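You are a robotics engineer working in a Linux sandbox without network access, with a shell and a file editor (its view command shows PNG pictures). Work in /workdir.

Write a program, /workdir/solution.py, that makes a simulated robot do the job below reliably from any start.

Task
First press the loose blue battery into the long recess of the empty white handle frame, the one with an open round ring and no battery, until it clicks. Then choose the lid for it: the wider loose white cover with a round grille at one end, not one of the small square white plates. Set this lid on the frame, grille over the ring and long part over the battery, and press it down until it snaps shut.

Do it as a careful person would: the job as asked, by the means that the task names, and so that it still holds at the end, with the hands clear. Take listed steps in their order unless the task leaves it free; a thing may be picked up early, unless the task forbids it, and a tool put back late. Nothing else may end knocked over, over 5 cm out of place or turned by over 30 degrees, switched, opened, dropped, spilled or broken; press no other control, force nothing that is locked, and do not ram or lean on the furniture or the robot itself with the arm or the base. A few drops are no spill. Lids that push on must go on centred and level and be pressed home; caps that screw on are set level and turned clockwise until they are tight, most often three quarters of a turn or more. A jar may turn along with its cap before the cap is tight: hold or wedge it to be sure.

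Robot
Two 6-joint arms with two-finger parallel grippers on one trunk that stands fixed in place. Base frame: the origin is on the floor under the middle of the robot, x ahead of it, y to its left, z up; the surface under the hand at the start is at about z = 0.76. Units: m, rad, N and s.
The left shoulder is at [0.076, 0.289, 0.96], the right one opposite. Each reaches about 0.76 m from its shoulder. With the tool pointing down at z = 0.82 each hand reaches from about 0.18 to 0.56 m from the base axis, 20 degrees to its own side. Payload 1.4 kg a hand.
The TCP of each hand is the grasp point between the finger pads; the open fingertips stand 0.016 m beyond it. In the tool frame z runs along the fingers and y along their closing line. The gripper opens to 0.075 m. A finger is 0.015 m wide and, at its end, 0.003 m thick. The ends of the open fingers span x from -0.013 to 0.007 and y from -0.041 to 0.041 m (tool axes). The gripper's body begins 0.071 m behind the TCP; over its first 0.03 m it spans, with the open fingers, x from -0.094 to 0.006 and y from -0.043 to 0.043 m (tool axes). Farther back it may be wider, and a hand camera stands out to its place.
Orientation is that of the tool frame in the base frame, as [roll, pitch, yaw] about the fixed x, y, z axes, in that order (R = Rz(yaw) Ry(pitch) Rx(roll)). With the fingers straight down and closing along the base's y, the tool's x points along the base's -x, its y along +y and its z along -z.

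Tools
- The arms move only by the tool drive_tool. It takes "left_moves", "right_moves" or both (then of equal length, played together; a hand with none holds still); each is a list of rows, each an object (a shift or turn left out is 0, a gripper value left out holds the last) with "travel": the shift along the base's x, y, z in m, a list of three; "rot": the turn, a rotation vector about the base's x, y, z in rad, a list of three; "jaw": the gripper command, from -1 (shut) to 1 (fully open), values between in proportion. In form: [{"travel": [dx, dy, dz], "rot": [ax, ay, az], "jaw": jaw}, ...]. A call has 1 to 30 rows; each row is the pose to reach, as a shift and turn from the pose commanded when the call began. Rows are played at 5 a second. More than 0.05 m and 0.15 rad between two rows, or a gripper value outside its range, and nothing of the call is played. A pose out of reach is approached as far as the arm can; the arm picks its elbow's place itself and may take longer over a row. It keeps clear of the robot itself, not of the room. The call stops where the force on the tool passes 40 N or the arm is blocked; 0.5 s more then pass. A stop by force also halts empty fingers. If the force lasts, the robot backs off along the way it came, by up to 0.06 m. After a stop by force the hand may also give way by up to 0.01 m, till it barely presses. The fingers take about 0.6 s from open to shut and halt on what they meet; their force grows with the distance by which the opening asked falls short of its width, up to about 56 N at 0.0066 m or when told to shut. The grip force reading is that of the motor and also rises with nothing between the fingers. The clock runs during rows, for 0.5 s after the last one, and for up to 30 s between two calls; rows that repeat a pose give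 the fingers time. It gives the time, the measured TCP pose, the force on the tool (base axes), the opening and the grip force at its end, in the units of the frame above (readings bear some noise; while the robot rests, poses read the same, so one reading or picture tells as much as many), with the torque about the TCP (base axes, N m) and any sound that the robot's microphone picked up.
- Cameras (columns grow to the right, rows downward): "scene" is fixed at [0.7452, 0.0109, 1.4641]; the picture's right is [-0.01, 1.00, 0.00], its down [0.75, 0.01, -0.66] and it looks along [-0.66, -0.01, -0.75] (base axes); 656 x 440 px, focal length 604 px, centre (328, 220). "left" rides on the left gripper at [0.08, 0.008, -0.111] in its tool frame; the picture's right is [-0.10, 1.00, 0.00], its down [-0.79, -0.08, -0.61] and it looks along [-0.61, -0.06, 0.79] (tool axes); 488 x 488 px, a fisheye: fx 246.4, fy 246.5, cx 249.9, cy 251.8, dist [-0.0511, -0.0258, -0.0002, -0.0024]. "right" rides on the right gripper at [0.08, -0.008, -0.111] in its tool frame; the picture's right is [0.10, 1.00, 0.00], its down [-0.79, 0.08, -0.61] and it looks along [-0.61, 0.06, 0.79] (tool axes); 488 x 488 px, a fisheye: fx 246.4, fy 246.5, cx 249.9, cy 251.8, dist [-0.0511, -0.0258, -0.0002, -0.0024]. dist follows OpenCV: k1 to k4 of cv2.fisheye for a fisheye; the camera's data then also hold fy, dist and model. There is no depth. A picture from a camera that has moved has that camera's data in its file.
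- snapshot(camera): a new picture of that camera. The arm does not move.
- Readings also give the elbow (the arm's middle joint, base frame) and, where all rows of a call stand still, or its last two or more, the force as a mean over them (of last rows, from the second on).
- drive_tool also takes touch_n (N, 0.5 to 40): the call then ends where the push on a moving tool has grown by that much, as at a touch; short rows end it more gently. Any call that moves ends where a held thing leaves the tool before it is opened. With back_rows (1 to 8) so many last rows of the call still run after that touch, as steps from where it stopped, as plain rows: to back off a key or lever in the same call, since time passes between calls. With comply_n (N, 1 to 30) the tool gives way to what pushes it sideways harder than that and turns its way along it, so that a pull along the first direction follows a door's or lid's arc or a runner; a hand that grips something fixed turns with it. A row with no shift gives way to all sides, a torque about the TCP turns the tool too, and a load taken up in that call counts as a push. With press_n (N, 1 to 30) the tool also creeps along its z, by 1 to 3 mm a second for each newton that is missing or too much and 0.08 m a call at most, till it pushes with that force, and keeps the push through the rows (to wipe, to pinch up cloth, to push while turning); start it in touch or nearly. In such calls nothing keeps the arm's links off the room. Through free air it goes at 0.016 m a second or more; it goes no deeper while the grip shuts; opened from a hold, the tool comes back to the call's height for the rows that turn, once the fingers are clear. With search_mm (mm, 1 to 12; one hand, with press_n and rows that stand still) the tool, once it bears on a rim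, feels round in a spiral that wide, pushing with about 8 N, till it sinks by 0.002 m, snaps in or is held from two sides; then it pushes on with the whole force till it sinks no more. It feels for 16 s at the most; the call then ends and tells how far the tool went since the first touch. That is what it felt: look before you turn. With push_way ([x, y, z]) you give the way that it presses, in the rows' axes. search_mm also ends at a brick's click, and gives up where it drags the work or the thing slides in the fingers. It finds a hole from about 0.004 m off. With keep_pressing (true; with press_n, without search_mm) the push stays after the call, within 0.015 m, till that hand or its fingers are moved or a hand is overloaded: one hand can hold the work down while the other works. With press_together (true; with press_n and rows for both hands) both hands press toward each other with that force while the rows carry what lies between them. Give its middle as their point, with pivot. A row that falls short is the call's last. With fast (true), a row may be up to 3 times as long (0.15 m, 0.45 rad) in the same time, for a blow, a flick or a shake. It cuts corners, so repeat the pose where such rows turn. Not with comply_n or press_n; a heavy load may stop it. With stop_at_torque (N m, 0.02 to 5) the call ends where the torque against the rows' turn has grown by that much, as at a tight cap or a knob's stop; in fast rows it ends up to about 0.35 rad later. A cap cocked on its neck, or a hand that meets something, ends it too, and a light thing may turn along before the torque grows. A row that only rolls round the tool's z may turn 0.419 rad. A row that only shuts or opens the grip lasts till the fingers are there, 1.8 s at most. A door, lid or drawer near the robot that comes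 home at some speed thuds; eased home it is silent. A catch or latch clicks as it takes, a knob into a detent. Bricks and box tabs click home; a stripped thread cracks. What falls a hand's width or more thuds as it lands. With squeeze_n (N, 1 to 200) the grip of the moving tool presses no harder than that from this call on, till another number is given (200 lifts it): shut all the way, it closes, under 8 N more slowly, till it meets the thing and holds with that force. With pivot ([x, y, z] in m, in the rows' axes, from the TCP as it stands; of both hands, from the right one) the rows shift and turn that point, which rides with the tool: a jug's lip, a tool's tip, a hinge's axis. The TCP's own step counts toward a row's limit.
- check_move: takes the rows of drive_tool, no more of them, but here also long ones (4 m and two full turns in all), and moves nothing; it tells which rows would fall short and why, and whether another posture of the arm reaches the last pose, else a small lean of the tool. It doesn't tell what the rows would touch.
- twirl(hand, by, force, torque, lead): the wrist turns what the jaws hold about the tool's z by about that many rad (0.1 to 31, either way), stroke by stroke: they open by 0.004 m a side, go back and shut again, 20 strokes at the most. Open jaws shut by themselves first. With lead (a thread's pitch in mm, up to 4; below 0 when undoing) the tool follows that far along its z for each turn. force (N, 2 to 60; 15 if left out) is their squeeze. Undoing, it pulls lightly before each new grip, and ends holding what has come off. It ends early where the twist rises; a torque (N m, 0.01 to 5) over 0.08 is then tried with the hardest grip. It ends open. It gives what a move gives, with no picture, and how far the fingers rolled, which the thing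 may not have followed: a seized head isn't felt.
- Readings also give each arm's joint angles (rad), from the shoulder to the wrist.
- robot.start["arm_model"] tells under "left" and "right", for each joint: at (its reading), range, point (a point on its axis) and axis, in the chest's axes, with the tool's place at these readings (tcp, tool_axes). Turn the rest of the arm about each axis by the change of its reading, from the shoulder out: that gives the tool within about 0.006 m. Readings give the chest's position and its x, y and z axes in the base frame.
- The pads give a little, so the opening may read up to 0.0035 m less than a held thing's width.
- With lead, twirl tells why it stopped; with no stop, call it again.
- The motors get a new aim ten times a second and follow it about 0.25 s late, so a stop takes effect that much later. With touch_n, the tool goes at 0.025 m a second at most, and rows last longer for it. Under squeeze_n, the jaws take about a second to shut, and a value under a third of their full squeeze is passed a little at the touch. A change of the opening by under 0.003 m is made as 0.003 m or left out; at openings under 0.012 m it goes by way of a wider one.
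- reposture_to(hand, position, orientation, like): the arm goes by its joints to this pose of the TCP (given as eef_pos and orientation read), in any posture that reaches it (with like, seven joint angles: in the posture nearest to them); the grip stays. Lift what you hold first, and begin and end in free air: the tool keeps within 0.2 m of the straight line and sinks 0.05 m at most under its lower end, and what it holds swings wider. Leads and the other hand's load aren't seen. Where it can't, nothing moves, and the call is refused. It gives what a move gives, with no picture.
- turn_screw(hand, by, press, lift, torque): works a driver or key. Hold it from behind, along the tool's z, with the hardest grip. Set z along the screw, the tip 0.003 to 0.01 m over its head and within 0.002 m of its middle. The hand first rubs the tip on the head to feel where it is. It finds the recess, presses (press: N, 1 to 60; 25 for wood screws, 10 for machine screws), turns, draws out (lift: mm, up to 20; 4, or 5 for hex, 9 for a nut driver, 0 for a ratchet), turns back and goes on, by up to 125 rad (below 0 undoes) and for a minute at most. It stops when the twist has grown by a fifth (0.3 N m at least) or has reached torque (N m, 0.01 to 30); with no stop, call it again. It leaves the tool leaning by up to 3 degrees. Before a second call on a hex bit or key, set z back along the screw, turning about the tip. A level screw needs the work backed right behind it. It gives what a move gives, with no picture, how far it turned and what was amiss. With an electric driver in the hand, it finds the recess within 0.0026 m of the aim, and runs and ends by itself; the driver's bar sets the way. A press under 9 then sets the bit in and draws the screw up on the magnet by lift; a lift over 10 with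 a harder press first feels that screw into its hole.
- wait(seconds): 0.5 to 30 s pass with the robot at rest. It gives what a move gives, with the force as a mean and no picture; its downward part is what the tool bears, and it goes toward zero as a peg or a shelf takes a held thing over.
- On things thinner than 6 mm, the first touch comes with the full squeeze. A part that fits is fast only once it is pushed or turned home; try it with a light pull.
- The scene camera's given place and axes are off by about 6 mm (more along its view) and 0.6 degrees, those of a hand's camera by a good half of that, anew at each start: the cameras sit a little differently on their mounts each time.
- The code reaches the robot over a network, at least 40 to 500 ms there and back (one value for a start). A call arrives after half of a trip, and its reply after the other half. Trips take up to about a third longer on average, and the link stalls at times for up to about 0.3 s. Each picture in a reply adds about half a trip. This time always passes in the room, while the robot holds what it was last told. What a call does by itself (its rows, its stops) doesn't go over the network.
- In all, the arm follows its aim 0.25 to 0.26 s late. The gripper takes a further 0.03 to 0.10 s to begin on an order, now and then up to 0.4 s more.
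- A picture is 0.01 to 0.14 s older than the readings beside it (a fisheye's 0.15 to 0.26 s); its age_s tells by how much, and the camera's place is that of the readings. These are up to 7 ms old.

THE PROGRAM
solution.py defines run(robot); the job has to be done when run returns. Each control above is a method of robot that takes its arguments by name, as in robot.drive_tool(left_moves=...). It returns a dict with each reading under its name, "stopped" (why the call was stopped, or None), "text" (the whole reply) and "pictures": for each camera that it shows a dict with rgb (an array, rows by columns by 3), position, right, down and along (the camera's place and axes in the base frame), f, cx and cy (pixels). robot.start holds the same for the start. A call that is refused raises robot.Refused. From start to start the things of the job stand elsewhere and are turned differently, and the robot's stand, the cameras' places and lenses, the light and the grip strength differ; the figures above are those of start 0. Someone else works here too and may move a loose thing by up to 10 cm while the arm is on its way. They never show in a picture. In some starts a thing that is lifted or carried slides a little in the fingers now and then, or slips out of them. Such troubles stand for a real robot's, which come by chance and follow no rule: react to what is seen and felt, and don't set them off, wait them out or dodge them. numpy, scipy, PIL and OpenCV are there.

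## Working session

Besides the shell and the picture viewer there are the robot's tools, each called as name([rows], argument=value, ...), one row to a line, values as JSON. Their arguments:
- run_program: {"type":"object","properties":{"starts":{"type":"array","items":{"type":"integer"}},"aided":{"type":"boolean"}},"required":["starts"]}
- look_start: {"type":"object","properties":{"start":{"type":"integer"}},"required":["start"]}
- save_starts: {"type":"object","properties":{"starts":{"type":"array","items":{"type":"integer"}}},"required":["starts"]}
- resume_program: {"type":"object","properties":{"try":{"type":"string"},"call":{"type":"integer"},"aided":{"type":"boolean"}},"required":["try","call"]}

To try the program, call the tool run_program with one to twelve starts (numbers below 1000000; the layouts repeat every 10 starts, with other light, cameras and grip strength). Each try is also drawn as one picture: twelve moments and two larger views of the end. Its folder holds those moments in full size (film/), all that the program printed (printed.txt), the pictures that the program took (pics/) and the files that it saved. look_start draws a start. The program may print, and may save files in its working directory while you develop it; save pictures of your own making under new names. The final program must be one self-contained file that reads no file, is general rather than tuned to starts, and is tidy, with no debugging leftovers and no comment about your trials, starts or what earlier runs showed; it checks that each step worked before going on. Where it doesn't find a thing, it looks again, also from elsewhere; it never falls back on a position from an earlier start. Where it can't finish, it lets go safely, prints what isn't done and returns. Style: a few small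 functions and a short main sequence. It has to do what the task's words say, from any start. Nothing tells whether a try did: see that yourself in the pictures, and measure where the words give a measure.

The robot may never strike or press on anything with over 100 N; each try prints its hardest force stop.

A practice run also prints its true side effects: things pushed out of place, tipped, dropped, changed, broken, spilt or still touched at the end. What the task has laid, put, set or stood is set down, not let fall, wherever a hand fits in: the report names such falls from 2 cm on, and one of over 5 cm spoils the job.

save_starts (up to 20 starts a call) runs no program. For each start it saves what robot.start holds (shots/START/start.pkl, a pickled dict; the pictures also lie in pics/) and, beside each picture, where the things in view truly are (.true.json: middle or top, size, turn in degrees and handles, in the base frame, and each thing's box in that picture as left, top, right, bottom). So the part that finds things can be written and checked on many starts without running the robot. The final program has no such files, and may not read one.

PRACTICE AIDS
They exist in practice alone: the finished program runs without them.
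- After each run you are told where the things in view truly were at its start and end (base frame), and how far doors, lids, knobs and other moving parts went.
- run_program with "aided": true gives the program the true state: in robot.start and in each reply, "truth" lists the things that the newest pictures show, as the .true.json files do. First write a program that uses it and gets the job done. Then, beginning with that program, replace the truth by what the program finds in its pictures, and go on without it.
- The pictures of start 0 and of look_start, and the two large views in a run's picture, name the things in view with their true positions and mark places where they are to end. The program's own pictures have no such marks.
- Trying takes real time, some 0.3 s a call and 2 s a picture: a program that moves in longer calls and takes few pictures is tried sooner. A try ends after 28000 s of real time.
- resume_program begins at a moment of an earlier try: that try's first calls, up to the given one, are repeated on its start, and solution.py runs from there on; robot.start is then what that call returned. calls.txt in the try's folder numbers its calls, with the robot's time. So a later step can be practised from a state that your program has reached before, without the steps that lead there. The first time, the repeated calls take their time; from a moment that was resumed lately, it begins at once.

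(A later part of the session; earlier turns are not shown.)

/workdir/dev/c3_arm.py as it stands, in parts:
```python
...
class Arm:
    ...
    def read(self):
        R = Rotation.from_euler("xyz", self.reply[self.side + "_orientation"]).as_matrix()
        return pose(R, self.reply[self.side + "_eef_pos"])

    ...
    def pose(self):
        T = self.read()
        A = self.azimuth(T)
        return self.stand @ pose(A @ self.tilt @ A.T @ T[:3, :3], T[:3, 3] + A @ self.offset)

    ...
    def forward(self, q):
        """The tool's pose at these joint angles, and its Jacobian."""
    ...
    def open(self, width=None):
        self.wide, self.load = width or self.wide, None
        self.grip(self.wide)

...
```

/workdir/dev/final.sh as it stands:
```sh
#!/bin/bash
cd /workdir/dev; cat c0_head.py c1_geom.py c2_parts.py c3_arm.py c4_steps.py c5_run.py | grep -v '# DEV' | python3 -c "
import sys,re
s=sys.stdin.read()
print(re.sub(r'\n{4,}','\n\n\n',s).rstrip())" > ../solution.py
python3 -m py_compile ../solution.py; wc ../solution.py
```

```bash
cd /workdir; bash dev/final.sh; wc solution.py; cat solution.py | sed -n 1,420p
```

```text
 1018  6005 44963 ../solution.py
 1018  6005 44963 solution.py
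"""Press the battery into the handle frame, then lay the lid on the frame and press it shut.

Parts are found by fitting models of their outlines to the pictures. Each sighting also corrects the arm's readings.
"""
import copy
from collections import Counter, namedtuple
from contextlib import suppress
from itertools import product

import cv2
import numpy as np
from numpy.linalg import inv, norm
from scipy.ndimage import map_coordinates
from scipy.spatial.transform import Rotation

MM, DEG = 1e-3, np.pi / 180
TABLE = 0.76
REACH = 0.57   # no hand gets to a part farther from the robot's axis


# ---------------------------------------------------------------- poses (4 x 4 matrices)

def pose(R=np.eye(3), p=(0, 0, 0)):
    T = np.eye(4)
    T[:3, :3], T[:3, 3] = R, p
    return T


def turn(w):
    return cv2.Rodrigues(np.array(w, float))[0]


def shift(x=0.0, y=0.0, z=0.0):
    return pose(p=(x, y, z))


def spin(x=0.0, y=0.0, z=0.0):
    return pose(turn((x, y, z)))


def apply(T, points):
    return np.asarray(points) @ T[:3, :3].T + T[:3, 3]


def gap(A, B):
    """Shift and rotation vector that lead from pose A to pose B."""
    return np.r_[B[:3, 3] - A[:3, 3], Rotation.from_matrix(B[:3, :3] @ A[:3, :3].T).as_rotvec()]


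def heading(T):
    return np.arctan2(T[1, 0], T[0, 0])


def unit(v):
    return v / (norm(v, axis=-1, keepdims=True) + 1e-12)


DOWN = spin(y=np.pi)


# ---------------------------------------------------------------- pictures

def sample(image, uv):
    return map_coordinates(image, [uv[..., 1], uv[..., 0]], order=1)


def greenness(rgb):
    return rgb @ np.float32([-0.5, 1, -0.5])


def blueness(rgb):
    return rgb @ np.float32([-0.62, -0.62, 0.88]) - 8


class View:
    """A picture with its lens and the camera's pose T."""

    def __init__(self, pic):
        self.rgb = pic["rgb"].astype(np.float32)
        self.light = self.rgb.mean(-1)
        self.mat = greenness(self.rgb) > 0.1 * self.light + 3
        self.light /= np.median(self.light[self.mat])   # 1 is the mat's usual brightness
        axes = np.array([pic["right"], pic["down"], pic["along"]]).T
        self.T = pose(Rotation.from_matrix(axes).as_matrix(), pic["position"])
        self.f, self.c = np.array([pic["f"], pic.get("fy", pic["f"])]), np.array([pic["cx"], pic["cy"]])
        self.lens = [*pic["dist"][::-1], 1] if pic.get("model") == "fisheye" else None
        self.clear = np.ones(self.rgb.shape[:2], np.uint8)
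        if self.lens:
            v, u = np.indices(self.clear.shape)
            self.clear[np.hypot(u - self.c[0], v - self.c[1]) > 0.975 * self.f[0]] = 0

    def without(self, shape, T, margin):
        """This view with a shape's place, and so many pixels round it, left out."""
        view = copy.copy(self)
        view.clear = self.clear * (1 - cv2.dilate(shape.mask(self, inv(self.T) @ T), np.ones((2 * margin + 1,) * 2)))
        return view

    def project(self, P):
        r = np.hypot(P[..., 0], P[..., 1]) + 1e-12
        if self.lens:
            angle = np.minimum(np.arctan2(r, P[..., 2]), 1.35)
            d = angle * np.polyval(self.lens, angle ** 2)
        else:
            d = r / np.maximum(P[..., 2], 0.01)
        return P[..., :2] * (d / r)[..., None] * self.f + self.c

    def rays(self, uv):
        m = (uv - self.c) / self.f
        angle = d = norm(m, axis=-1, keepdims=True) + 1e-12
        for _ in range(10):
            angle = d / np.polyval(self.lens, angle ** 2) if self.lens else np.arctan(d)
        return np.concatenate([m * np.sin(angle) / d, np.cos(angle)], -1)


# ---------------------------------------------------------------- shapes of the parts (built in mm)

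def path(corners, steps):
    """A closed outline through the corners, each side cut into so many steps."""
    corners = np.array(corners, float)
    return np.concatenate([np.linspace(a, b, n, endpoint=False)
                           for a, b, n in zip(corners, np.roll(corners, -1, 0), steps)])


def revolve(profile, n=60):
    (r, z), a = profile.T, np.linspace(0, 2 * np.pi, n + 1)[:, None]
    return np.stack([r * np.cos(a), r * np.sin(a), z + 0 * a], -1)


def extrude(profile, x0, x1, n):
    rings = [np.c_[np.full(len(profile), x), profile] for x in np.linspace(x0, x1, n + 1)]
    return np.array([0 * rings[0] + rings[0].mean(0), *rings, 0 * rings[0] + rings[-1].mean(0)])


class Shape:
    """A surface of quads, made of swept grids, that knows its outline in a view."""

    def __init__(self, *grids, bare_ends=False):
        quads, ends, pairs = [], [], []
        for g in grids:
            g, h = g * MM, np.roll(g, -1, 1) * MM
            q = np.stack([g[:-1], g[1:], h[1:], h[:-1]], 2)
            face = sum(map(len, quads)) + np.arange(q[..., 0, 0].size).reshape(q.shape[:2])
            q = q.reshape(-1, 4, 3)
            outward = (np.cross(q[:, 2] - q[:, 0], q[:, 3] - q[:, 1]) * q.mean(1)).sum() > 0
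            quads.append(q if outward else q[:, ::-1])
            for a, b, i, j in (g[:-1], g[1:], face, np.roll(face, 1, 1)), (g[1:-1], h[1:-1], face[:-1], face[1:]):
                ends.append(np.stack([a, b], 2).reshape(-1, 2, 3))
                pairs.append(np.c_[i.ravel(), j.ravel()])
        self.quads, self.ends, self.pairs = map(np.concatenate, (quads, ends, pairs))
        q = self.quads
        self.normals = unit(np.cross(q[:, 2] - q[:, 0], q[:, 3] - q[:, 1]))
        self.shown = ~(bare_ends & (abs(self.normals[:, 0]) > 0.9))
        self.middle = (q.min((0, 1)) + q.max((0, 1))) / 2

    def facing(self, T):
        return self.shown & (((inv(T)[:3, 3] - self.quads.mean(1)) * self.normals).sum(1) > 0)

    def mask(self, view, T, zoom=1):
        return paint(view.project(apply(T, self.quads[self.facing(T)])) * zoom, np.multiply(view.clear.shape, zoom))

    def outline(self, view, T):
        """Points of the outline: on the shape, in the picture, their outward normals and weights."""
        sides = self.facing(T)[self.pairs]
        rim = np.flatnonzero(sides[:, 0] != sides[:, 1])
        P = self.ends[rim].mean(1)
        uv = view.project(apply(T, P))
        along = np.diff(view.project(apply(T, self.ends[rim])), axis=1)[:, 0]
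        n = unit(along[:, ::-1] * [1, -1])
        out = view.project(apply(T, P + MM * self.normals[self.pairs[rim]].sum(1))) - uv
        n *= np.sign((n * out).sum(1))[:, None]
        inside = self.mask(view, T, 2)
        free = sample(inside, 2 * (uv + 1.2 * n)) + sample(inside, 2 * (uv + 3.5 * n)) == 0
        return P[free], uv[free], n[free], np.minimum(norm(along[free], axis=1) / 5, 1)


def paint(polygons, size):
    mask = np.zeros(size, np.uint8)
    for corners in np.round(polygons * 16).astype(np.int32):
        cv2.fillConvexPoly(mask, corners, 1, shift=4)
    return mask


def shell(half, rim, corner, back):
    """Cross-section of half a handle: open at the height rim, with rounded corners toward its back."""
    a = np.linspace(0, np.pi / 2, 6)
    rise = corner[1] * np.sign(rim - back)
    side = np.r_[np.c_[half - corner[0] * (1 - np.sin(a)), back + rise * (1 - np.cos(a))], [[half, rim]]]
    return path([*side, *side[::-1] * [-1, 1]], [1] * 6 + [12] + [1] * 6 + [6])


class Part:
    def __init__(self, name, shape, rest, least, blue=False):
        self.name, self.shape, self.rest, self.blue = name, shape, rest, blue
        self.least = least  # the least shares of its outline and of its area that a picture has to match
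        self.at = None      # its pose when it was last seen
        self.home = None    # where it lay before the robot moved it

    def mark_home(self):
        self.home = self.at if self.home is None else self.home

    def lying(self, x, y, yaw):
        return shift(x, y, TABLE) @ spin(z=yaw) @ self.rest

    def cover(self, view):
        """+1 where the picture has this part's colour, -1 where it has the mat's, else 0."""
        own = blueness(view.rgb) > 0 if self.blue else ~view.mat & (view.light > 0.8)
        return (own.astype(np.float32) - (view.mat & ~own)) * view.clear


def covered(gape):
    """The frame with the lid on it, so many mm above its seat."""
    shape = Shape(*FRAME_GRIDS, *(grid + [0, 0, SEAM + gape] for grid in LID_GRIDS))
    return Part("covered frame", shape, np.eye(4), (0.55, 0.7))


# The frame's and the lid's origins lie on the ring's axis, and x points from the handle's tail to the ring.
SEAM = 13.6   # the height at which the lid meets the frame
FRAME_GRIDS = (revolve(path([(22.8, 9.5), (27.4, 9.5), (26.8, 17.5), (22.8, 17.5)], [1, 2, 1, 2])),
               extrude(shell(17.5, SEAM, (8.2, 11.5), 0), -130, -23, 40))
LID_GRIDS = (revolve(path([(0.1, 0), (29.7, 0), (30.3, 34.3), (29.1, 35.3), (0.1, 35.3)], [1, 12, 1, 1, 1])),
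             extrude(shell(17.8, 0, (10, 10), 14), -127, -22, 40),
             extrude(path([(-10.8, 10), (10.8, 10), (10.8, 14), (-10.8, 14)], [8, 1, 8, 1]), -131, -125, 2))
FRAME = Part("frame", Shape(*FRAME_GRIDS), np.eye(4), (0.75, 0.4))
LID = Part("lid", Shape(*LID_GRIDS), shift(z=13 * MM) @ spin(y=-6 * DEG), (0.65, 0.65))
LAID = Part("lid on the frame", LID.shape, shift(z=(SEAM + 3) * MM), (0.45, 0.65))
FAN = covered(0)
BATTERY = Part("battery", Shape(extrude(revolve(np.array([[9.2, 0]]), 32)[:-1, 0, :2], -33.5, 33.5, 26), bare_ends=True),
               shift(z=9 * MM), (0.72, 0.6), blue=True)


# ---------------------------------------------------------------- fitting shapes to pictures

def find_edges(view, part, uv, n, reach):
    """How far along each normal the part's colour ends, and where such an edge was found."""
    t = np.arange(-reach - 3, reach + 3.01, 0.5)
    xy = uv[:, None] + t[None, :, None] * n[:, None]
    colour, clear = np.stack([sample(c, xy) for c in cv2.split(view.rgb)], -1), sample(view.clear, xy)
    level = colour - 0.8 * colour.mean(-1, keepdims=True) if part.blue else greenness(colour)[..., None]
    k = np.arange(6, len(t) - 6)
    (inner, outer), (within, without) = ([np.mean([a[:, k + side * j] for j in (3, 4, 5)], 0) for side in (-1, 1)]
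                                         for a in (level, colour))
    if part.blue:
        good = (blueness(within) > 0) & (blueness(without) < 0.5 * blueness(within))
    else:
        good = ((outer - inner > 9) & (inner < 0.45 * outer))[..., 0] & (within.mean(-1) > 40)
    good &= (clear[:, k - 3] > 0) & (clear[:, k + 5] > 0)
    rise = (sum(level[:, k + j] - level[:, k - j] for j in (1, 2, 3, 4)) * unit(outer - inner)).sum(-1)
    score = good * rise * (1 - 0.3 * abs(t[k]) / reach)
    i, peak = np.arange(len(uv)), score.argmax(1)
    low, step = inner[i, peak], (outer - inner)[i, peak]
    beyond = ((level[i[:, None], k[peak, None] + np.arange(-3, 4)].sum(1) - 7 * low) * step).sum(1)
    return t[k[peak]] + (3.5 - beyond / np.maximum((step * step).sum(1), 1)) / 2, score[i, peak] > 0


def slopes(view, points, n, centre):
    """How far outline points move along their normals as the part shifts and turns about centre."""
    at = view.project(points)
    G = np.stack([((view.project(points + 1e-5 * d) - at) * n).sum(1) / 1e-5 for d in np.eye(3)], 1)
    return np.c_[G, np.cross(points - centre, G)], at


def doubt(across, up, tilt, yaw, roll=None):
    """How unsure a guess is, along and about the part's axes (mm, degrees)."""
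    return np.array([across * MM, across * MM, up * MM, (roll or tilt) * DEG, tilt * DEG, yaw * DEG])


def fit(view, part, guess, unsure, reaches=(12, 8, 5, 3, 2, 2)):
    """The part's pose near guess that suits the picture best, and the share of its outline that agrees."""
    middle = shift(*part.shape.middle)
    T = start = inv(view.T) @ guess @ middle
    axes = np.kron(np.eye(2), start[:3, :3].T)
    prior = axes.T @ np.diag(1 / np.square(unsure)) @ axes
    for reach in reaches:
        P, uv, n, weight = part.shape.outline(view, T @ inv(middle))
        offset, found = find_edges(view, part, uv, n, reach)
        telling = found | part.blue | (sample(view.light, uv + 2 * n) > 0.6)   # in deep shade a missing edge says little
        in_view = (weight * np.where(telling, 1, 0.3))[sample(view.clear, uv + 2 * n) > 0].sum()
        if found.sum() < 12:
            return guess, 0.0
        P, goal, n, weight = P[found] - middle[:3, 3], (uv + offset[:, None] * n)[found], n[found], weight[found]
        for _ in range(4):
            J, at = slopes(view, apply(T, P), n, T[:3, 3])
            if part.blue:   # the battery looks the same however it rolls
                J[:, 3:] -= np.outer(J[:, 3:] @ T[:3, 0], T[:3, 0])
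            miss = ((goal - at) * n).sum(1)
            w = weight / (1 + (miss / (0.2 * reach)) ** 2) / (0.35 * reach) ** 2
            step = np.linalg.solve(J.T @ (J * w[:, None]) + prior, J.T @ (w * miss) + prior @ gap(T, start))
            T = pose(turn(step[3:]) @ T[:3, :3], T[:3, 3] + step[:3])
    return view.T @ T @ inv(middle), weight[abs(miss) < 1].sum() / max(in_view, 15)


def best(fits):
    return max(fits, key=lambda result: result[1])


def track(view, part, guess, unsure):
    """Like fit, but from several guesses if the first doesn't lead to a good match."""
    T, share = fit(view, part, guess, unsure, (8, 5, 3, 2, 2))
    if share < 0.88:
        nearby = [shift(*d) @ guess for d in np.r_[np.zeros((1, 3)), np.eye(3), -np.eye(3)] * np.minimum(unsure[:3], 8 * MM)]
        T, share = best([(T, share)] + [fit(view, part, near, unsure) for near in nearby])
    return T, share


def candidates(view, part, cell=2 * MM, count=10):
    """Likely resting poses, by matching the part's footprint to the picture laid flat on the table."""
    x, y = np.meshgrid(np.arange(0.03, REACH + 0.09, cell), np.arange(-0.53, 0.53, cell))
    middle = apply(part.rest, part.shape.middle)
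    uv = view.project(apply(inv(view.T), np.stack([x, y, 0 * x + TABLE + middle[2]], -1)))
    flat = cv2.remap(part.cover(view), uv.astype(np.float32), None, cv2.INTER_LINEAR)
    yaws, scores = np.arange(0, 180 if part.blue else 360, 8) * DEG, []
    for yaw in yaws:
        corners = apply(spin(z=yaw), apply(part.rest, part.shape.quads) - middle)
        foot = paint(corners[..., :2] / cell + 50, (101, 101)).astype(np.float32)
        around = cv2.dilate(foot, np.ones((9, 9))) - foot
        scores.append(cv2.filter2D(flat, -1, foot / foot.sum() - around / around.sum(), borderType=0))
    scores = np.array(scores) * (np.hypot(x, y) < REACH)
    for _ in range(count):
        k, i, j = np.unravel_index(scores.argmax(), scores.shape)
        if scores[k, i, j] < 0.7:
            return
        yield part.lying(x[i, j], y[i, j], yaws[k]) @ shift(*-middle[:2])
        scores[np.cos(yaws - yaws[k]) > 0, max(i - 25, 0):i + 25, max(j - 25, 0):j + 25] = 0


def detect(view, part):
    """The part's pose, looked for in the whole picture, and the share of its outline that agrees; else None and 0."""
    found = [(None, 0)]
    for rank, guess in enumerate(candidates(view, part)):
        if rank >= 3 and best(found)[1] > 0.7:
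            break
        T, share = fit(view, part, guess, doubt(20, 20, 4, 4), (12, 10, 8, 5, 3, 2))
        body = part.shape.mask(view, inv(view.T) @ T)
        filled, in_view = ((picture * body).sum() / max(body.sum(), 1) for picture in (part.cover(view), view.clear))
        share *= min(in_view + 0.1, 1)   # a match that is partly hidden counts for less
        if share > part.least[0] and filled > part.least[1] and abs(T[2, 3] - guess[2, 3]) < 45 * MM:
            found.append((T, share))
    return best(found)


# ---------------------------------------------------------------- the arms

class Trouble(Exception):
    """A step didn't work."""


class Arm:
    """One arm and its camera. Poses are true ones: the readings, corrected by what the camera has seen."""

    JOINTS = [0, 1, 3, 4, 5, 6]
    PLAY = np.array([0.22, 0.7, 0.3, 0.2, 0.35, 0.35]) * DEG    # how far friction holds each joint back
    TIP = np.array([6, 2, 16]) * MM                             # a fingertip's point, from its inner face
    snapped = False                                             # whether a snap has been heard

    def __init__(self, robot, side):
        self.robot, self.side, self.reply = robot, side, robot.start
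        model, chest = robot.start["arm_model"][side], robot.start["chest position"]
        self.zero, axes, points, self.limits = (np.array(model[k])[self.JOINTS] for k in ("at", "axis", "point", "range"))
        self.axes, self.points = unit(axes), points + chest
        self.tool = pose(Rotation.from_matrix(np.transpose(model["tool_axes"])).as_matrix(), np.add(model["tcp"], chest))
        self.aim = self.read()
        self.out = np.sign(self.points[0, 1])   # the sign of y on this arm's own side
        self.stand, self.tilt, self.offset = np.eye(4), np.eye(3), np.zeros(3)   # corrections to the readings
        self.misses = Counter()        # how often each hold has failed
        self.load = self.held = self.taken = None   # the part in the hand, and its pose there: now and when gripped
        self.wide = self.opening()     # how far the fingers open to let go
        self.mount = inv(self.read()) @ View(robot.start["pictures"][side]).T

    def read(self):
        R = Rotation.from_euler("xyz", self.reply[self.side + "_orientation"]).as_matrix()
        return pose(R, self.reply[self.side + "_eef_pos"])

    def opening(self):
        return self.reply[self.side + "_grip_width"]

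    def azimuth(self, T):
        d = T[:3, 3] - self.points[0]
        return turn((0, 0, np.arctan2(d[1], d[0])))

    def pose(self):
        T = self.read()
        A = self.azimuth(T)
        return self.stand @ pose(A @ self.tilt @ A.T @ T[:3, :3], T[:3, 3] + A @ self.offset)

    def as_read(self, T):
        T = inv(self.stand) @ T
        A = self.azimuth(T)
        for _ in range(2):
            A = self.azimuth(shift(*-A @ self.offset) @ T)
        return pose(A @ self.tilt.T @ A.T @ T[:3, :3], T[:3, 3] - A @ self.offset)

    def correct(self, true):
        """From now on take the present readings to mean this pose."""
        T, true = self.read(), inv(self.stand) @ true
        A = self.azimuth(T)
        if abs(gap(T, true)[2]) > 22 * MM or norm(gap(T, true)[3:]) > 12 * DEG:
            raise Trouble(f"what the {self.side} hand sees doesn't fit its readings")
        self.tilt, self.offset = A.T @ true[:3, :3] @ T[:3, :3].T @ A, A.T @ (true[:3, 3] - T[:3, 3])

    def forward(self, q):
        """The tool's pose at these joint angles, and its Jacobian."""
        T, lines = np.eye(4), []
        for axis, point, angle in zip(self.axes, self.points, q - self.zero):
            lines.append((T[:3, :3] @ axis, apply(T, point)))
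            R = turn(axis * angle)
            T = T @ pose(R, point - R @ point)
        T = T @ self.tool
        return T, np.array([np.r_[np.cross(a, T[:3, 3] - p), a] for a, p in lines]).T

    def solve(self, T, spare=1.5 * DEG):
        """Joint angles for a pose in the readings' terms; None if it is out of reach."""
        q = np.array([0, 0.6, 1.2, 1.2, np.pi / 2, 0])
        q[0] = self.zero[0] + self.axes[0, 2] * heading(self.azimuth(T) @ self.azimuth(self.tool).T)
        q[5] = gap(self.forward(q)[0], T)[3:] @ self.forward(q)[1][3:, 5]
        for _ in range(40):
            now, J = self.forward(q)
            miss = gap(now, T)
            if norm(miss) < 1e-5:
                return q
            step = np.linalg.solve(J.T @ J + 1e-5 * np.eye(6), J.T @ miss)
```

```bash
cd /workdir; sed -n 420,720p solution.py
```

```text
            step = np.linalg.solve(J.T @ J + 1e-5 * np.eye(6), J.T @ miss)
            q = np.clip(q + step / max(1, 3 * norm(step)), self.limits[:, 0] + spare, self.limits[:, 1] - spare)
        return None

    def joints_near(self, T):
        """Joint angles for a pose, in the readings' terms, at or next to the present one."""
        q = self.solve(T, -3 * DEG)
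        return np.array(self.reply[self.side + "_joint angles"])[self.JOINTS] if q is None else q

    def room(self, T):
        """How far the joints stay from their limits at a pose; below 0 if it is out of reach."""
        q = self.solve(self.as_read(T))
        return -1 if q is None else min(np.min(q - self.limits[:, 0]), np.min(self.limits[:, 1] - q), 25 * DEG)

    def call(self, control, **arguments):
        reply = getattr(self.robot, control)(**arguments)
        Arm.snapped |= "snap" in reply.get("heard", "")
        return reply

    def rows(self, aims, **more):
        return {self.side + "_moves": [{"travel": g[:3].tolist(), "rot": g[3:].tolist(), **more}
                                       for g in (gap(self.aim, T) for T in aims)]}

    def drive(self, aims, jaw={}, **options):
        """Play these aims as rows."""
        self.reply = self.call("drive_tool", **self.rows(aims, **jaw), **options)
        stop = self.reply["stopped"] or ("out of reach" if "out of reach" in self.reply["text"] else None)
        self.aim = self.read() if stop else aims[-1]
        if stop:   # the aim is left somewhere on the way: set it to where the hand is
            with suppress(self.robot.Refused):
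                self.call("reposture_to", hand=self.side, position=self.reply[self.side + "_eef_pos"],
                          orientation=self.reply[self.side + "_orientation"], like=self.reply[self.side + "_joint angles"])
            raise Trouble(f"the {self.side} arm was stopped: {stop}")

    def way(self, stations, pace, swing):
        """Aims that lead through these joint positions, the tool on straight lines between them."""
        q, aims = self.joints_near(self.aim), []
        for goal in stations:
            (A, J), B, change = self.forward(q), self.forward(goal)[0], goal - q
            n = int(max(norm(gap(A, B)[:3]) / pace, 1.2 * abs(change).max() / swing, norm(J[3:] @ change) / swing)) + 1
            aims += [pose(self.forward(q + change * s)[0][:3, :3], A[:3, 3] + (B - A)[:3, 3] * s) for s in np.arange(1, n + 1) / n]
            q = goal
        return aims

    def follow(self, stations, pace, rest):
        aims = self.way(stations, pace, 0.12)
        aims += aims[-1:] * rest
        for i in range(0, len(aims), 22):
            self.drive(aims[i:i + 22])

    def can(self, poses):
        """Whether the hand gets through these poses without meeting the robot's body."""
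        aims = self.way([self.joints_for(T) for T in poses], 1.0, 0.8)
        return "fall short" not in self.robot.check_move(**self.rows(aims[-30:]))["text"]

    def joints_for(self, T):
        q = self.solve(self.as_read(T))
        if q is None:
            raise Trouble(f"the {self.side} hand doesn't reach {T[:3, 3].round(3)}")
        return q

    def go(self, *poses, pace=30 * MM):
        self.follow([self.joints_for(T) for T in poses], pace, rest=1)

    def steer(self, T):
        """Move a short way exactly: each joint is aimed past its goal by what its friction holds it back."""
        now, goal = self.joints_near(self.read()), self.joints_for(T)
        lead = self.PLAY * np.clip((goal - now) / (0.15 * DEG), -1, 1)
        self.follow([now + 0.7 * lead, goal + lead], 5 * MM, rest=2)

    def slide(self, travel, pace=10 * MM, rest=1):
        """Move the aim straight by a vector."""
        n = int(norm(travel) / pace) + 1
        self.drive([shift(*np.multiply(travel, min(i / n, 1))) @ self.aim for i in range(1, n + 1 + rest)])

    def grip(self, width, force=200):
        self.drive([self.aim] * 4, {"jaw": float(np.clip(width / 0.0375 - 1, -1, 1))}, squeeze_n=force)

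    def open(self, width=None):
        self.wide, self.load = width or self.wide, None
        self.grip(self.wide)

    def look(self):
        picture = self.call("snapshot", camera=self.side)["pictures"][self.side]
        view = View(picture)
        view.T = self.pose() @ self.mount
        w = self.opening() / 2 / MM
        for side in (-1, 1):
            corners = np.array([(x, side * (w + y), z) for x, y, z in FINGER]) * MM
            hull = cv2.convexHull(view.project(apply(inv(self.mount), corners)).astype(np.float32))
            view.clear[paint([hull[:, 0]] * np.ones(1), view.clear.shape) > 0] = 0
        return view

    def calibrate(self):
        """Find where the camera sits on its mount, from the tips of the open fingers in its picture."""
        view, half = self.look(), self.opening() / 2 + self.TIP[1]
        tips = np.array([(self.TIP[0], side * half, self.TIP[2]) for side in (-1, 1)])
        seen = []
        for u, v in np.round(view.project(apply(inv(self.mount), tips))).astype(int):
            patch = cv2.resize(cv2.GaussianBlur(view.rgb[v - 22:v + 26, u - 22:u + 22, 1], (0, 0), 0.6), None, fx=4, fy=4)
            dark = (patch < (np.percentile(patch, 4) + np.median(patch)) / 2).astype(np.uint8)
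            dark = cv2.morphologyEx(dark, cv2.MORPH_OPEN, cv2.getStructuringElement(cv2.MORPH_ELLIPSE, (11, 11)))
            _, labels, stats, _ = cv2.connectedComponentsWithStats(dark)
            y, x = np.nonzero(labels == 1 + stats[1:, 4].argmax())
            seen.append((u - 22 + (x[y < y.min() + 12].mean() - 1.5) / 4, v - 22 + (y.min() - 1.5) / 4))
        rays = view.rays(np.array(seen)) @ self.mount[:3, :3].T
        ranges = np.linalg.lstsq(np.c_[-rays[0], rays[1]], tips[1] - tips[0], rcond=None)[0]
        places = tips - rays * ranges[:, None]
        if norm(places[0] - places[1]) > 1.2 * MM or norm(places[0] - self.mount[:3, 3]) > 16 * MM:
            return False
        self.mount = pose(self.mount[:3, :3], places.mean(0))
        return True


FINGER = [(7.5, -1, 17), (7.5, 4, 17), (-10, -1, 17), (8, 30, -60), (-50, -1, -60), (8, -1, -60)]


# ---------------------------------------------------------------- finding the parts

def level(part, T):
    """The pose of a part that lies on the table where T has it."""
    flat = part.lying(0, 0, heading(T))
    return shift(*(apply(T, part.shape.middle) - apply(flat, part.shape.middle))[:2]) @ flat


def sight(arm, part, view=None, unsure=None):
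    """Find a part on the table with a hand's camera, and correct the arm's readings so that it lies flat there."""
    view = view or arm.look()
    unsure = unsure if unsure is not None else doubt(15, 15, 0.5, 0.5) if part.blue else doubt(15, 15, 2, 2)
    seen, share = (None, 0) if part.at is None else track(view, part, part.at, unsure)
    other, other_share = detect(view, part) if share < 0.8 else (None, 0)
    if other_share > share + 0.1:
        seen = other
        if part.blue:   # either end may count as its head
            flip = part.at is not None and other[:3, 0] @ part.at[:3, 0] < 0
            seen = fit(view, part, level(part, other @ spin(z=np.pi * flip)), unsure)[0]
    elif share < min(part.least[0] - 0.05, 0.55):
        raise Trouble(f"the {part.name} isn't seen")
    arm.correct(level(part, seen) @ inv(seen) @ view.T @ inv(arm.mount))
    part.at = level(part, seen)


def park(arm):
    """Take a hand up and out to its own side."""
    place = shift(0.27, 0.36 * arm.out, TABLE + 0.19) @ DOWN
    if norm(gap(arm.pose(), place)[:3]) > 0.04:
        up = shift(z=max(TABLE + 0.11 - arm.pose()[2, 3], 0)) @ arm.pose()
        arm.go(*[up] * int(arm.room(up) > 0), place, pace=40 * MM)


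def peer(arm, part, x, y):
    """Whether a part is seen with the hand high above a spot on the table."""
    with suppress(Trouble):
        arm.go(shift(x, y, TABLE + 0.13) @ spin(y=-10 * DEG) @ DOWN, pace=40 * MM)
        sight(arm, part)
        return True
    return False


def scout(arms, part):
    """Look for a part with each hand's camera from several places."""
    for (x, y), arm in product(((0.32, 0.08), (0.3, 0.25), (0.42, 0.06), (0.42, 0.24), (0.3, 0.38)), arms):
        seen = peer(arm, part, x, y * arm.out)
        park(arm)
        if seen:
            return
    raise Trouble(f"the {part.name} wasn't found")


def overview(arms):
    for arm in arms:
        park(arm)
    return View(arms[0].call("snapshot", camera="scene")["pictures"]["scene"])


def find(arms, *parts):
    """Find parts anywhere: with the fixed camera, else with the hands'."""
    view = overview(arms)
    for part in parts:
        seen, part.at = detect(view, part)[0], None
        if seen is None:
            scout(arms, part)
        else:   # from so far off, its direction is surer than its distance
            place, rest = apply(seen, part.shape.middle), apply(level(part, seen), part.shape.middle)
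            ray = place - view.T[:3, 3]
            part.at = level(part, shift(*ray * (rest - place)[2] / ray[2]) @ seen)


def watch(arm, unsure=None):
    """See how the load sits in the hand and where the frame lies. Returns the load's pose on the frame."""
    view, part, guess = arm.look(), arm.load, arm.pose() @ arm.held
    apart = view if part.blue else view.without(FRAME.shape, FRAME.at, 7)
    T, share = track(apart, part, guess, doubt(8, 8, 6, 6))
    if not part.blue:   # little of the lid shows: unless it has clearly slid, take it that it has only rolled on the pads
        rolled = [track(apart, part, arm.pose() @ held, doubt(1.5, 1.5, 0.7, 0.7, roll=5)) for held in (arm.held, arm.taken)]
        T, share = best(rolled + [(T, share - 0.3)])
    if share < 0.5:
        raise Trouble(f"the {part.name} isn't seen in the hand")
    arm.held = inv(arm.pose()) @ T
    sight(arm, FRAME, view.without(part.shape, T, 2), unsure)
    return inv(FRAME.at) @ arm.pose() @ arm.held


# ---------------------------------------------------------------- picking up and putting down

Hold = namedtuple("Hold", "pose wide width force cost")


def hold(x, z, yaw, wide, width, force, lean=0, aside=0, cost=0):
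    """A hand's pose on a part, its opening before and in the grip, and how poor a choice it is (mm, degrees, N)."""
    T = shift(x * MM, 0, z * MM) @ spin(z=yaw * DEG) @ spin(y=-lean * DEG) @ DOWN @ shift(aside * MM, 0, -12.5 * MM)
    return Hold(T, wide * MM, width * MM, force, (cost + 0.4 * abs(lean)) * DEG)


BY_SIDES = [hold(-75, 7.5, yaw, 60, 35, 25, lean) for yaw in (0, 180) for lean in (0, 12)]
HOLDS = {
    BATTERY: [hold(0, 0, 180, 40, 17, 200, lean) for lean in (0, 8, 16, -8)],
    LID: [hold(0, 22.5, yaw, 75, 59, 20, lean, cost=0.3 * abs(abs(yaw) - 90))
          for yaw in (90, -90, 135, -135, 45, -45) for lean in (0, 8, 16)],
    FRAME: BY_SIDES + [hold(-38, 11.5, yaw, 52, 33, 20, -20, aside=2) for yaw in (90, -90)],
    LAID: [hold(0, 22.5, yaw, 75, 59, 25) for yaw in range(0, 360, 30)],
    FAN: BY_SIDES + [hold(0, 36, yaw, 75, 59, 25, cost=10) for yaw in range(0, 360, 30)]}
BY_TAIL = [hold(-112, 7, 180, 60, 35, 200, lean) for lean in (0, 8, 16)]


def plan(arms, holds, *routes, in_order=False):
    """The arm, hold and route with most room in the joints for moving a part."""
    options = []
    for (rank, route), arm, grip in product(enumerate(routes), arms, holds):
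        poses = [T @ grip.pose for T in (shift(z=0.065) @ route[0], *route, shift(z=0.04) @ route[-1])]
        room = min(map(arm.room, poses))
        if room > 7 * DEG:
            cost = rank * in_order + grip.cost + 20 * DEG * arm.misses[grip.pose.tobytes()] - room
            options.append((cost, arm, grip, route, poses))
    for cost, arm, grip, route, poses in sorted(options, key=lambda option: option[0]):
        if arm.can([shift(z=-8 * MM) @ T for T in poses]):
            return arm, grip, route
    raise Trouble("no hand can make the move")


def pick(arm, part, grip):
    """Come down on a part in stages, following it if it isn't where it was, and grip it."""
    arm.misses[grip.pose.tobytes()] += 1
    arm.open(grip.wide)
    for patience in 1, 1.5, 2, 2.5:
        for height, bound in (0.065, 0.03), (0.028, 0.008), (0.0, 0.004):
            expected = part.at
            (arm.go if height > 0.05 else arm.steer)(shift(z=height) @ part.at @ grip.pose)
            try:
                sight(arm, part)
            except Trouble:
                if height > 0:   # at the last stage the fingers may hide too much of it
                    raise
            if norm(gap(expected, part.at) * [1, 1, 0, 0, 0, 0.05]) > patience * bound:
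                arm.slide([0, 0, 0.065 - height])
                break
        else:
            part.mark_home()
            arm.grip(0, grip.force)
            if abs(arm.opening() - grip.width) > 0.18 * grip.width:
                raise Trouble(f"the fingers didn't close on the {part.name}")
            arm.load, arm.held = part, inv(arm.pose()) @ part.at
            arm.taken = arm.held
            arm.misses[grip.pose.tobytes()] -= 0.8   # a little is left, so that repeated attempts vary
            return
    raise Trouble(f"the hand didn't get to the {part.name}")


def carry(arm, *poses, pace=20 * MM):
    """Take the load through these poses."""
    width = arm.opening()
    arm.go(*(T @ inv(arm.held) for T in poses), pace=pace)
    if arm.opening() < 0.6 * width:
        raise Trouble(f"the {arm.load.name} slipped out")


def put(arm, T):
    """Set the load down at a pose on the table, let go and rise."""
    carry(arm, shift(z=0.012) @ T)
    arm.steer(shift(z=-0.003) @ T @ inv(arm.held))
    release(arm)


def take(arms, part, place, lift):
    """Pick a part up and bring it to a pose above the frame. Returns the arm that holds it."""
    starts = (part.at, part.at @ spin(z=np.pi))[:1 + part.blue]
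    arm, grip, (part.at, _) = plan(arms, HOLDS[part], *([start, FRAME.at @ place] for start in starts))
    pick(arm, part, grip)
    arm.steer(shift(z=lift) @ arm.pose())
    carry(arm, FRAME.at @ place @ inv(arm.held) @ shift(-0.04) @ arm.held, pace=30 * MM)   # not hiding the frame
    watch(arm)
    return arm


def release(arm):
    arm.open()
    arm.go(arm.pose() @ shift(z=-0.05))


def bring(arm, place):
    """Steer the load to a pose on the frame, and see where it has got to."""
```

```bash
cd /workdir; sed -n 720,1018p solution.py
```

```text
    """Steer the load to a pose on the frame, and see where it has got to."""
    arm.steer(FRAME.at @ place @ inv(arm.held))
    return watch(arm, None if arm.load.blue else doubt(15, 0.4, 0.2, 2))   # the lid hides too much to judge height


def line_up(arm, place):
    for _ in range(3):
        off = gap(place, bring(arm, place))
        if abs(off[0]) < 2.5 * MM and abs(off[1]) < 2 * MM:
            return


# ---------------------------------------------------------------- the work place

def placed(middle, yaw):
    """The frame's pose with its middle at a place on the table."""
    return FRAME.lying(*middle[:2], yaw) @ shift(-FRAME.shape.middle[0])


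def middle(T):
    return apply(T, FRAME.shape.middle)[:2]


def near(A, B, distance, angle):
    return norm(middle(A) - middle(B)) < distance and abs(gap(A, B)[5]) < angle * DEG


def workplace(arms):
    """The frame's pose, ring toward the robot, at which both hands reach all of it."""
    return placed(np.mean([apply(arm.stand, (0.35, 0, 0)) for arm in arms], 0), np.pi)


def move(arms, part, goal, bench):
    """Take the frame to a pose on the table. It is turned on the bench, in several goes if need be."""
    for _ in range(4):
        start, yaw = part.at, heading(part.at)
        unturned, half, turned = (placed(middle(bench), yaw + gap(start, goal)[5] * share) for share in (0, 0.5, 1))
        nearer = placed((middle(start) + middle(bench)) / 2, yaw)
        routes = [start, unturned, turned, goal], [start, unturned, half], [start, unturned], [start, nearer]
        arm, grip, route = plan(arms, HOLDS[part], *routes, in_order=True)
        pick(arm, part, grip)
        carry(arm, *(shift(z=0.016) @ T for T in (part.at, *route[1:-1])))
        put(arm, route[-1])
        find(arms, part)
        if near(part.at, goal, 0.03, 15):
            return
    raise Trouble(f"the {part.name} didn't get to its place")


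def to_workplace(arms, *others):
    """Find the parts and get the frame to the work place, or as near it as the others leave room."""
    find(arms, FRAME, *others)
    FRAME.mark_home()
    if not near(FRAME.at, workplace(arms), 0.06, 20):
        taken = np.concatenate([apply(part.at, part.shape.quads[:, 0])[:, :2] for part in others])
        places = [shift(x, y) @ workplace(arms) for x in (0, -0.03) for y in (0, 0.02, -0.02, 0.04, -0.04)]
        place = max(places, key=lambda T: min(norm(taken - middle(T), axis=1).min(), 0.1))
        move(arms, FRAME, place, place)
        find(arms, *others)


# ---------------------------------------------------------------- the battery

def cell(x, z, dip=4.5):
    """A pose of the battery on the frame, in mm, with its end toward the frame's tail dipped."""
    return shift(x * MM, 0, z * MM) @ spin(y=-dip * DEG)


def in_recess(T):
    x, y, z = (inv(FRAME.at) @ T)[:3, 3] / MM
    return np.hypot(x + 85, 3 * y) < 40 and z < 25


def head_height(at):
    return apply(at, (0.033, 0, 0))[2]


def lay_battery(arm):
    """Set the battery's head on the wall before the recess, and draw it back till the head sinks in."""
    bring(arm, cell(-82, 33))
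    line_up(arm, cell(-82, 28))
    on_wall = head_height(bring(arm, cell(-82, 21)))
    for pull in 8, 10, 12:
        arm.steer(FRAME.at @ cell(-90.5, 20) @ inv(arm.held))
        arm.slide((arm.read() - arm.aim)[:3, 3] + FRAME.at[:3, :3] @ [-pull * MM, 0, -4 * MM], pace=4 * MM, rest=2)
        if head_height(watch(arm)) < on_wall - 1.2 * MM:
            return


def leave_battery(arm):
    """Open just enough to let go of the battery in the recess, and rise."""
    for _ in range(4):
        arm.open(0.022)
        if arm.opening() > 0.0213:
            break
        arm.grip(0)   # the fingers are jammed between the frame's walls
        arm.steer(shift(z=0.003) @ arm.pose())
    arm.steer(shift(z=0.02) @ arm.pose())


def press_battery(arm):
    """Press on the battery's middle with the fingertips, harder and harder till it clicks."""
    arm.open(0.010)
    hand = pose((inv(FRAME.at) @ arm.pose())[:3, :3]) @ shift(-0.003, 0, -0.016)
    for height in 33, 27:
        arm.steer(FRAME.at @ cell(-87, height, 0) @ hand)
        sight(arm, FRAME)
    arm.steer(FRAME.at @ cell(-87, 20, 0) @ hand)
    for _ in range(10):
        if not Arm.snapped:
            arm.slide([0, 0, -0.006], pace=4 * MM, rest=2)
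    arm.slide([0, 0, -0.008], pace=4 * MM, rest=2)
    arm.go(shift(z=0.04) @ arm.pose())


def free_battery(arm):
    """Grip a battery that has wedged in the recess with its head up, and lever its tail out."""
    arm.open(0.022)
    hand = pose((inv(FRAME.at) @ arm.pose())[:3, :3]) @ shift(0, 0, -0.0125)
    for height in 36, 18:
        arm.steer(FRAME.at @ cell(-86.5, height, 0) @ hand)
        sight(arm, FRAME)
    arm.grip(0)
    arm.load, arm.held = BATTERY, inv(arm.pose()) @ FRAME.at @ cell(-86.5, 18, 11)
    for place in cell(-86.5, 24, 2), cell(-86.5, 29, -5), cell(-86.5, 36, -5):
        arm.steer(FRAME.at @ place @ inv(arm.held))
    watch(arm)


def fit_battery(arms):
    to_workplace(arms, BATTERY, LID)
    if in_recess(BATTERY.at):
        arm, grip, (place,) = plan(arms, HOLDS[BATTERY], [FRAME.at @ cell(-87, 19)])
        arm.go(shift(z=0.05) @ place @ grip.pose)
        sight(arm, FRAME)
    else:
        arm = take(arms, BATTERY, cell(-82, 42), 0.03)
        lay_battery(arm)
        leave_battery(arm)
    press_battery(arm)
    if not Arm.snapped:
        free_battery(arm)
        raise Trouble("the battery didn't click")


# ---------------------------------------------------------------- the lid

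def over(x, z, dip=18):
    """A pose of the lid on the frame, in mm from its seat, with the grille's end dipped."""
    return shift(x * MM, 0, (SEAM + z) * MM) @ spin(y=dip * DEG)


def lay_lid(arm):
    """Lower the lid, grille first, beyond the ring, draw it back till its rim hooks the ring, level it and let go."""
    bring(arm, over(10, 27))
    line_up(arm, over(10, 21))
    bring(arm, over(10, 13))
    for place in over(10, 6), over(0, 6), over(-7, 5), over(-7, 1, 12), over(-7, -2, 6):
        arm.steer(FRAME.at @ place @ inv(arm.held))
    hooked = (inv(FRAME.at) @ arm.pose() @ arm.held)[0, 3] / MM   # a level lid would be drawn over the ring
    arm.steer(FRAME.at @ over(hooked + 1, -3, 2.5) @ inv(arm.held))
    FAN.at = FRAME.at
    release(arm)
    park(arm)


def pinch_lid(holder, pincher):
    """Lift the covered frame by its tail, lean it toward the other hand, and press the lid home between its fingers."""
    bench = workplace([holder, pincher])
    _, grip, _ = plan([holder], BY_TAIL, [FAN.at, bench])
    pincher.open(0.075)
    pick(holder, FAN, grip)
    raised = shift(z=0.042) @ bench
    leaning = raised @ shift(z=SEAM * MM) @ spin(x=45 * DEG) @ shift(z=-SEAM * MM)
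    carry(holder, shift(z=0.03) @ FAN.at, raised, leaning)
    across = shift(-0.047, 0, SEAM * MM) @ spin(x=-90 * DEG) @ spin(z=np.pi) @ DOWN
    T = holder.pose() @ holder.held @ shift(z=0.007)
    pincher.go(T @ across @ shift(z=-0.1), T @ across @ shift(z=-0.055))
    view = pincher.look()
    seen, share = best(fit(view, part, T @ shift(z=z * MM), doubt(15, 15, 3, 3))
                       for part in map(covered, (0, 3, 6, 9)) for z in range(-27, 28, 9))
    if share < 0.5:
        FAN.at = shift(y=0.12) @ bench   # the frame may have fallen: what is left has to go down beside it
        raise Trouble("the lid isn't seen on the frame")
    pincher.go(seen @ across @ shift(z=-0.04), seen @ across @ shift(z=-0.003), pace=15 * MM)
    pincher.grip(0)
    if not Arm.snapped:   # a lighter hold on the tail leaves the lid freer to sink
        holder.grip(0, 10)
        holder.grip(0)
    release(pincher)
    park(pincher)
    carry(holder, shift(z=0.03) @ bench)
    put(holder, bench)


def take_lid_off(arms):
    find(arms, LAID)
    arm, grip, _ = plan(arms, HOLDS[LAID], [LAID.at, LID.home])
    pick(arm, LAID, grip)
    arm.load = LID
    set_aside(arm, back=True)


def fit_lid(arms):
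    if LID.home is not None and not detect(overview(arms), FRAME)[1]:
        take_lid_off(arms)
    to_workplace(arms, LID)
    lay_lid(take(arms, LID, over(10, 35), 0.036))
    pinch_lid(*arms)
    if not Arm.snapped:
        raise Trouble("the lid didn't snap")


def put_back(arms):
    find(arms, FAN)
    if not near(FAN.at, FRAME.home, 0.03, 15):
        move(arms, FAN, FRAME.home, workplace(arms))


# ---------------------------------------------------------------- the job

def prepare(arms):
    """Take the hands aside and calibrate their cameras where nothing lies behind the fingertips."""
    for arm in arms:
        park(arm)
        for _ in range(3):
            if arm.calibrate():
                break
            arm.slide([0.02, -0.03 * arm.out, 0])


def survey(arms):
    """Make both arms agree with the fixed camera on where the frame lies."""
    find(arms, FRAME)
    common, stands = FRAME.at, []
    for arm in arms:
        FRAME.at, (x, y) = common, middle(common)
        peer(arm, FRAME, np.clip(x + 0.04, 0.29, 0.4), arm.out * max(arm.out * y, 0))
        stands.append(shift(*middle(common) - middle(FRAME.at)))
        park(arm)
    find(arms, FRAME)
    if not near(FRAME.at, common, 0.012, 6):
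        raise Trouble("the frame has been moved")
    for arm, stand in zip(arms, stands):
        arm.stand = stand


def set_aside(arm, back):
    """Put the load down, back where it came from or right here."""
    part = arm.load
    if part is BATTERY and in_recess(arm.pose() @ arm.held):
        return leave_battery(arm)   # the frame would come along with it
    place = here = level(part, arm.pose() @ arm.held)
    if back:
        place = part.home if part in (BATTERY, LID) else part.at
        carry(arm, shift(z=0.04) @ here, shift(z=0.04) @ place)
    put(arm, place)


def let_go(arms):
    """Set down whatever is held and take the hands away, the empty one first."""
    for arm in sorted(arms, key=lambda arm: arm.load is not None):
        for back in True, False:
            with suppress(Exception):
                if arm.load and arm.opening() > 0.008:
                    set_aside(arm, back)
        for step in release, park:
            with suppress(Exception):
                if arm.pose()[2, 3] < TABLE + 0.15:
                    step(arm)
        arm.correct(arm.stand @ arm.read())


def achieve(arms, step):
    """Try a step till it has worked: till it ends well, or its snap has been heard."""
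    Arm.snapped = False
    for _ in range(10):
        try:
            step(arms)
            return True
        except Exception as trouble:
            print(f"Trouble: {trouble}.")
            let_go(arms)
            if Arm.snapped:
                return True
    return False


def run(robot):
    for part in HOLDS:
        part.at = part.home = None
    arms = [Arm(robot, "left"), Arm(robot, "right")]
    steps = [(prepare, "calibrating the cameras"), (survey, "finding the frame"), (fit_battery, "pressing the battery in"),
             (fit_lid, "closing the lid"), (put_back, "putting the frame back")]
    for i, (step, _) in enumerate(steps):
        if not achieve(arms, step):
            print("Not done:", ", ".join(name for _, name in steps[i:]) + ".")
            return
    print("Done: the battery has clicked in and the lid has snapped shut.")
```

```bash
cd /workdir; python3 - <<'E'
import re
p='dev/c3_arm.py'
s=open(p).read()
old="""            aims += [pose(self.forward(q + change * s)[0][:3, :3], A[:3, 3] + (B - A)[:3, 3] * s) for s in np.arange(1, n + 1) / n]
"""
new="""            for s in np.arange(1, n + 1) / n:
                aims.append(pose(self.forward(q + change * s)[0][:3, :3], A[:3, 3] + (B - A)[:3, 3] * s))
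"""
assert old in s
open(p,'w').write(s.replace(old,new))
E
bash dev/final.sh; python3 -c "import ast;ast.parse(open('/workdir/solution.py').read())"; awk 'length>125{print FILENAME": "FNR": "length}' solution.py; grep -n -i "dev\b\|truth\|open(\"\|pickle\|imwrite" solution.py; cp solution.py dev/final_v2.py; md5sum solution.py
```

```text
 1019  6003 44983 ../solution.py
77ad5ce21f8398d34ab95a7abac36597  solution.py
```

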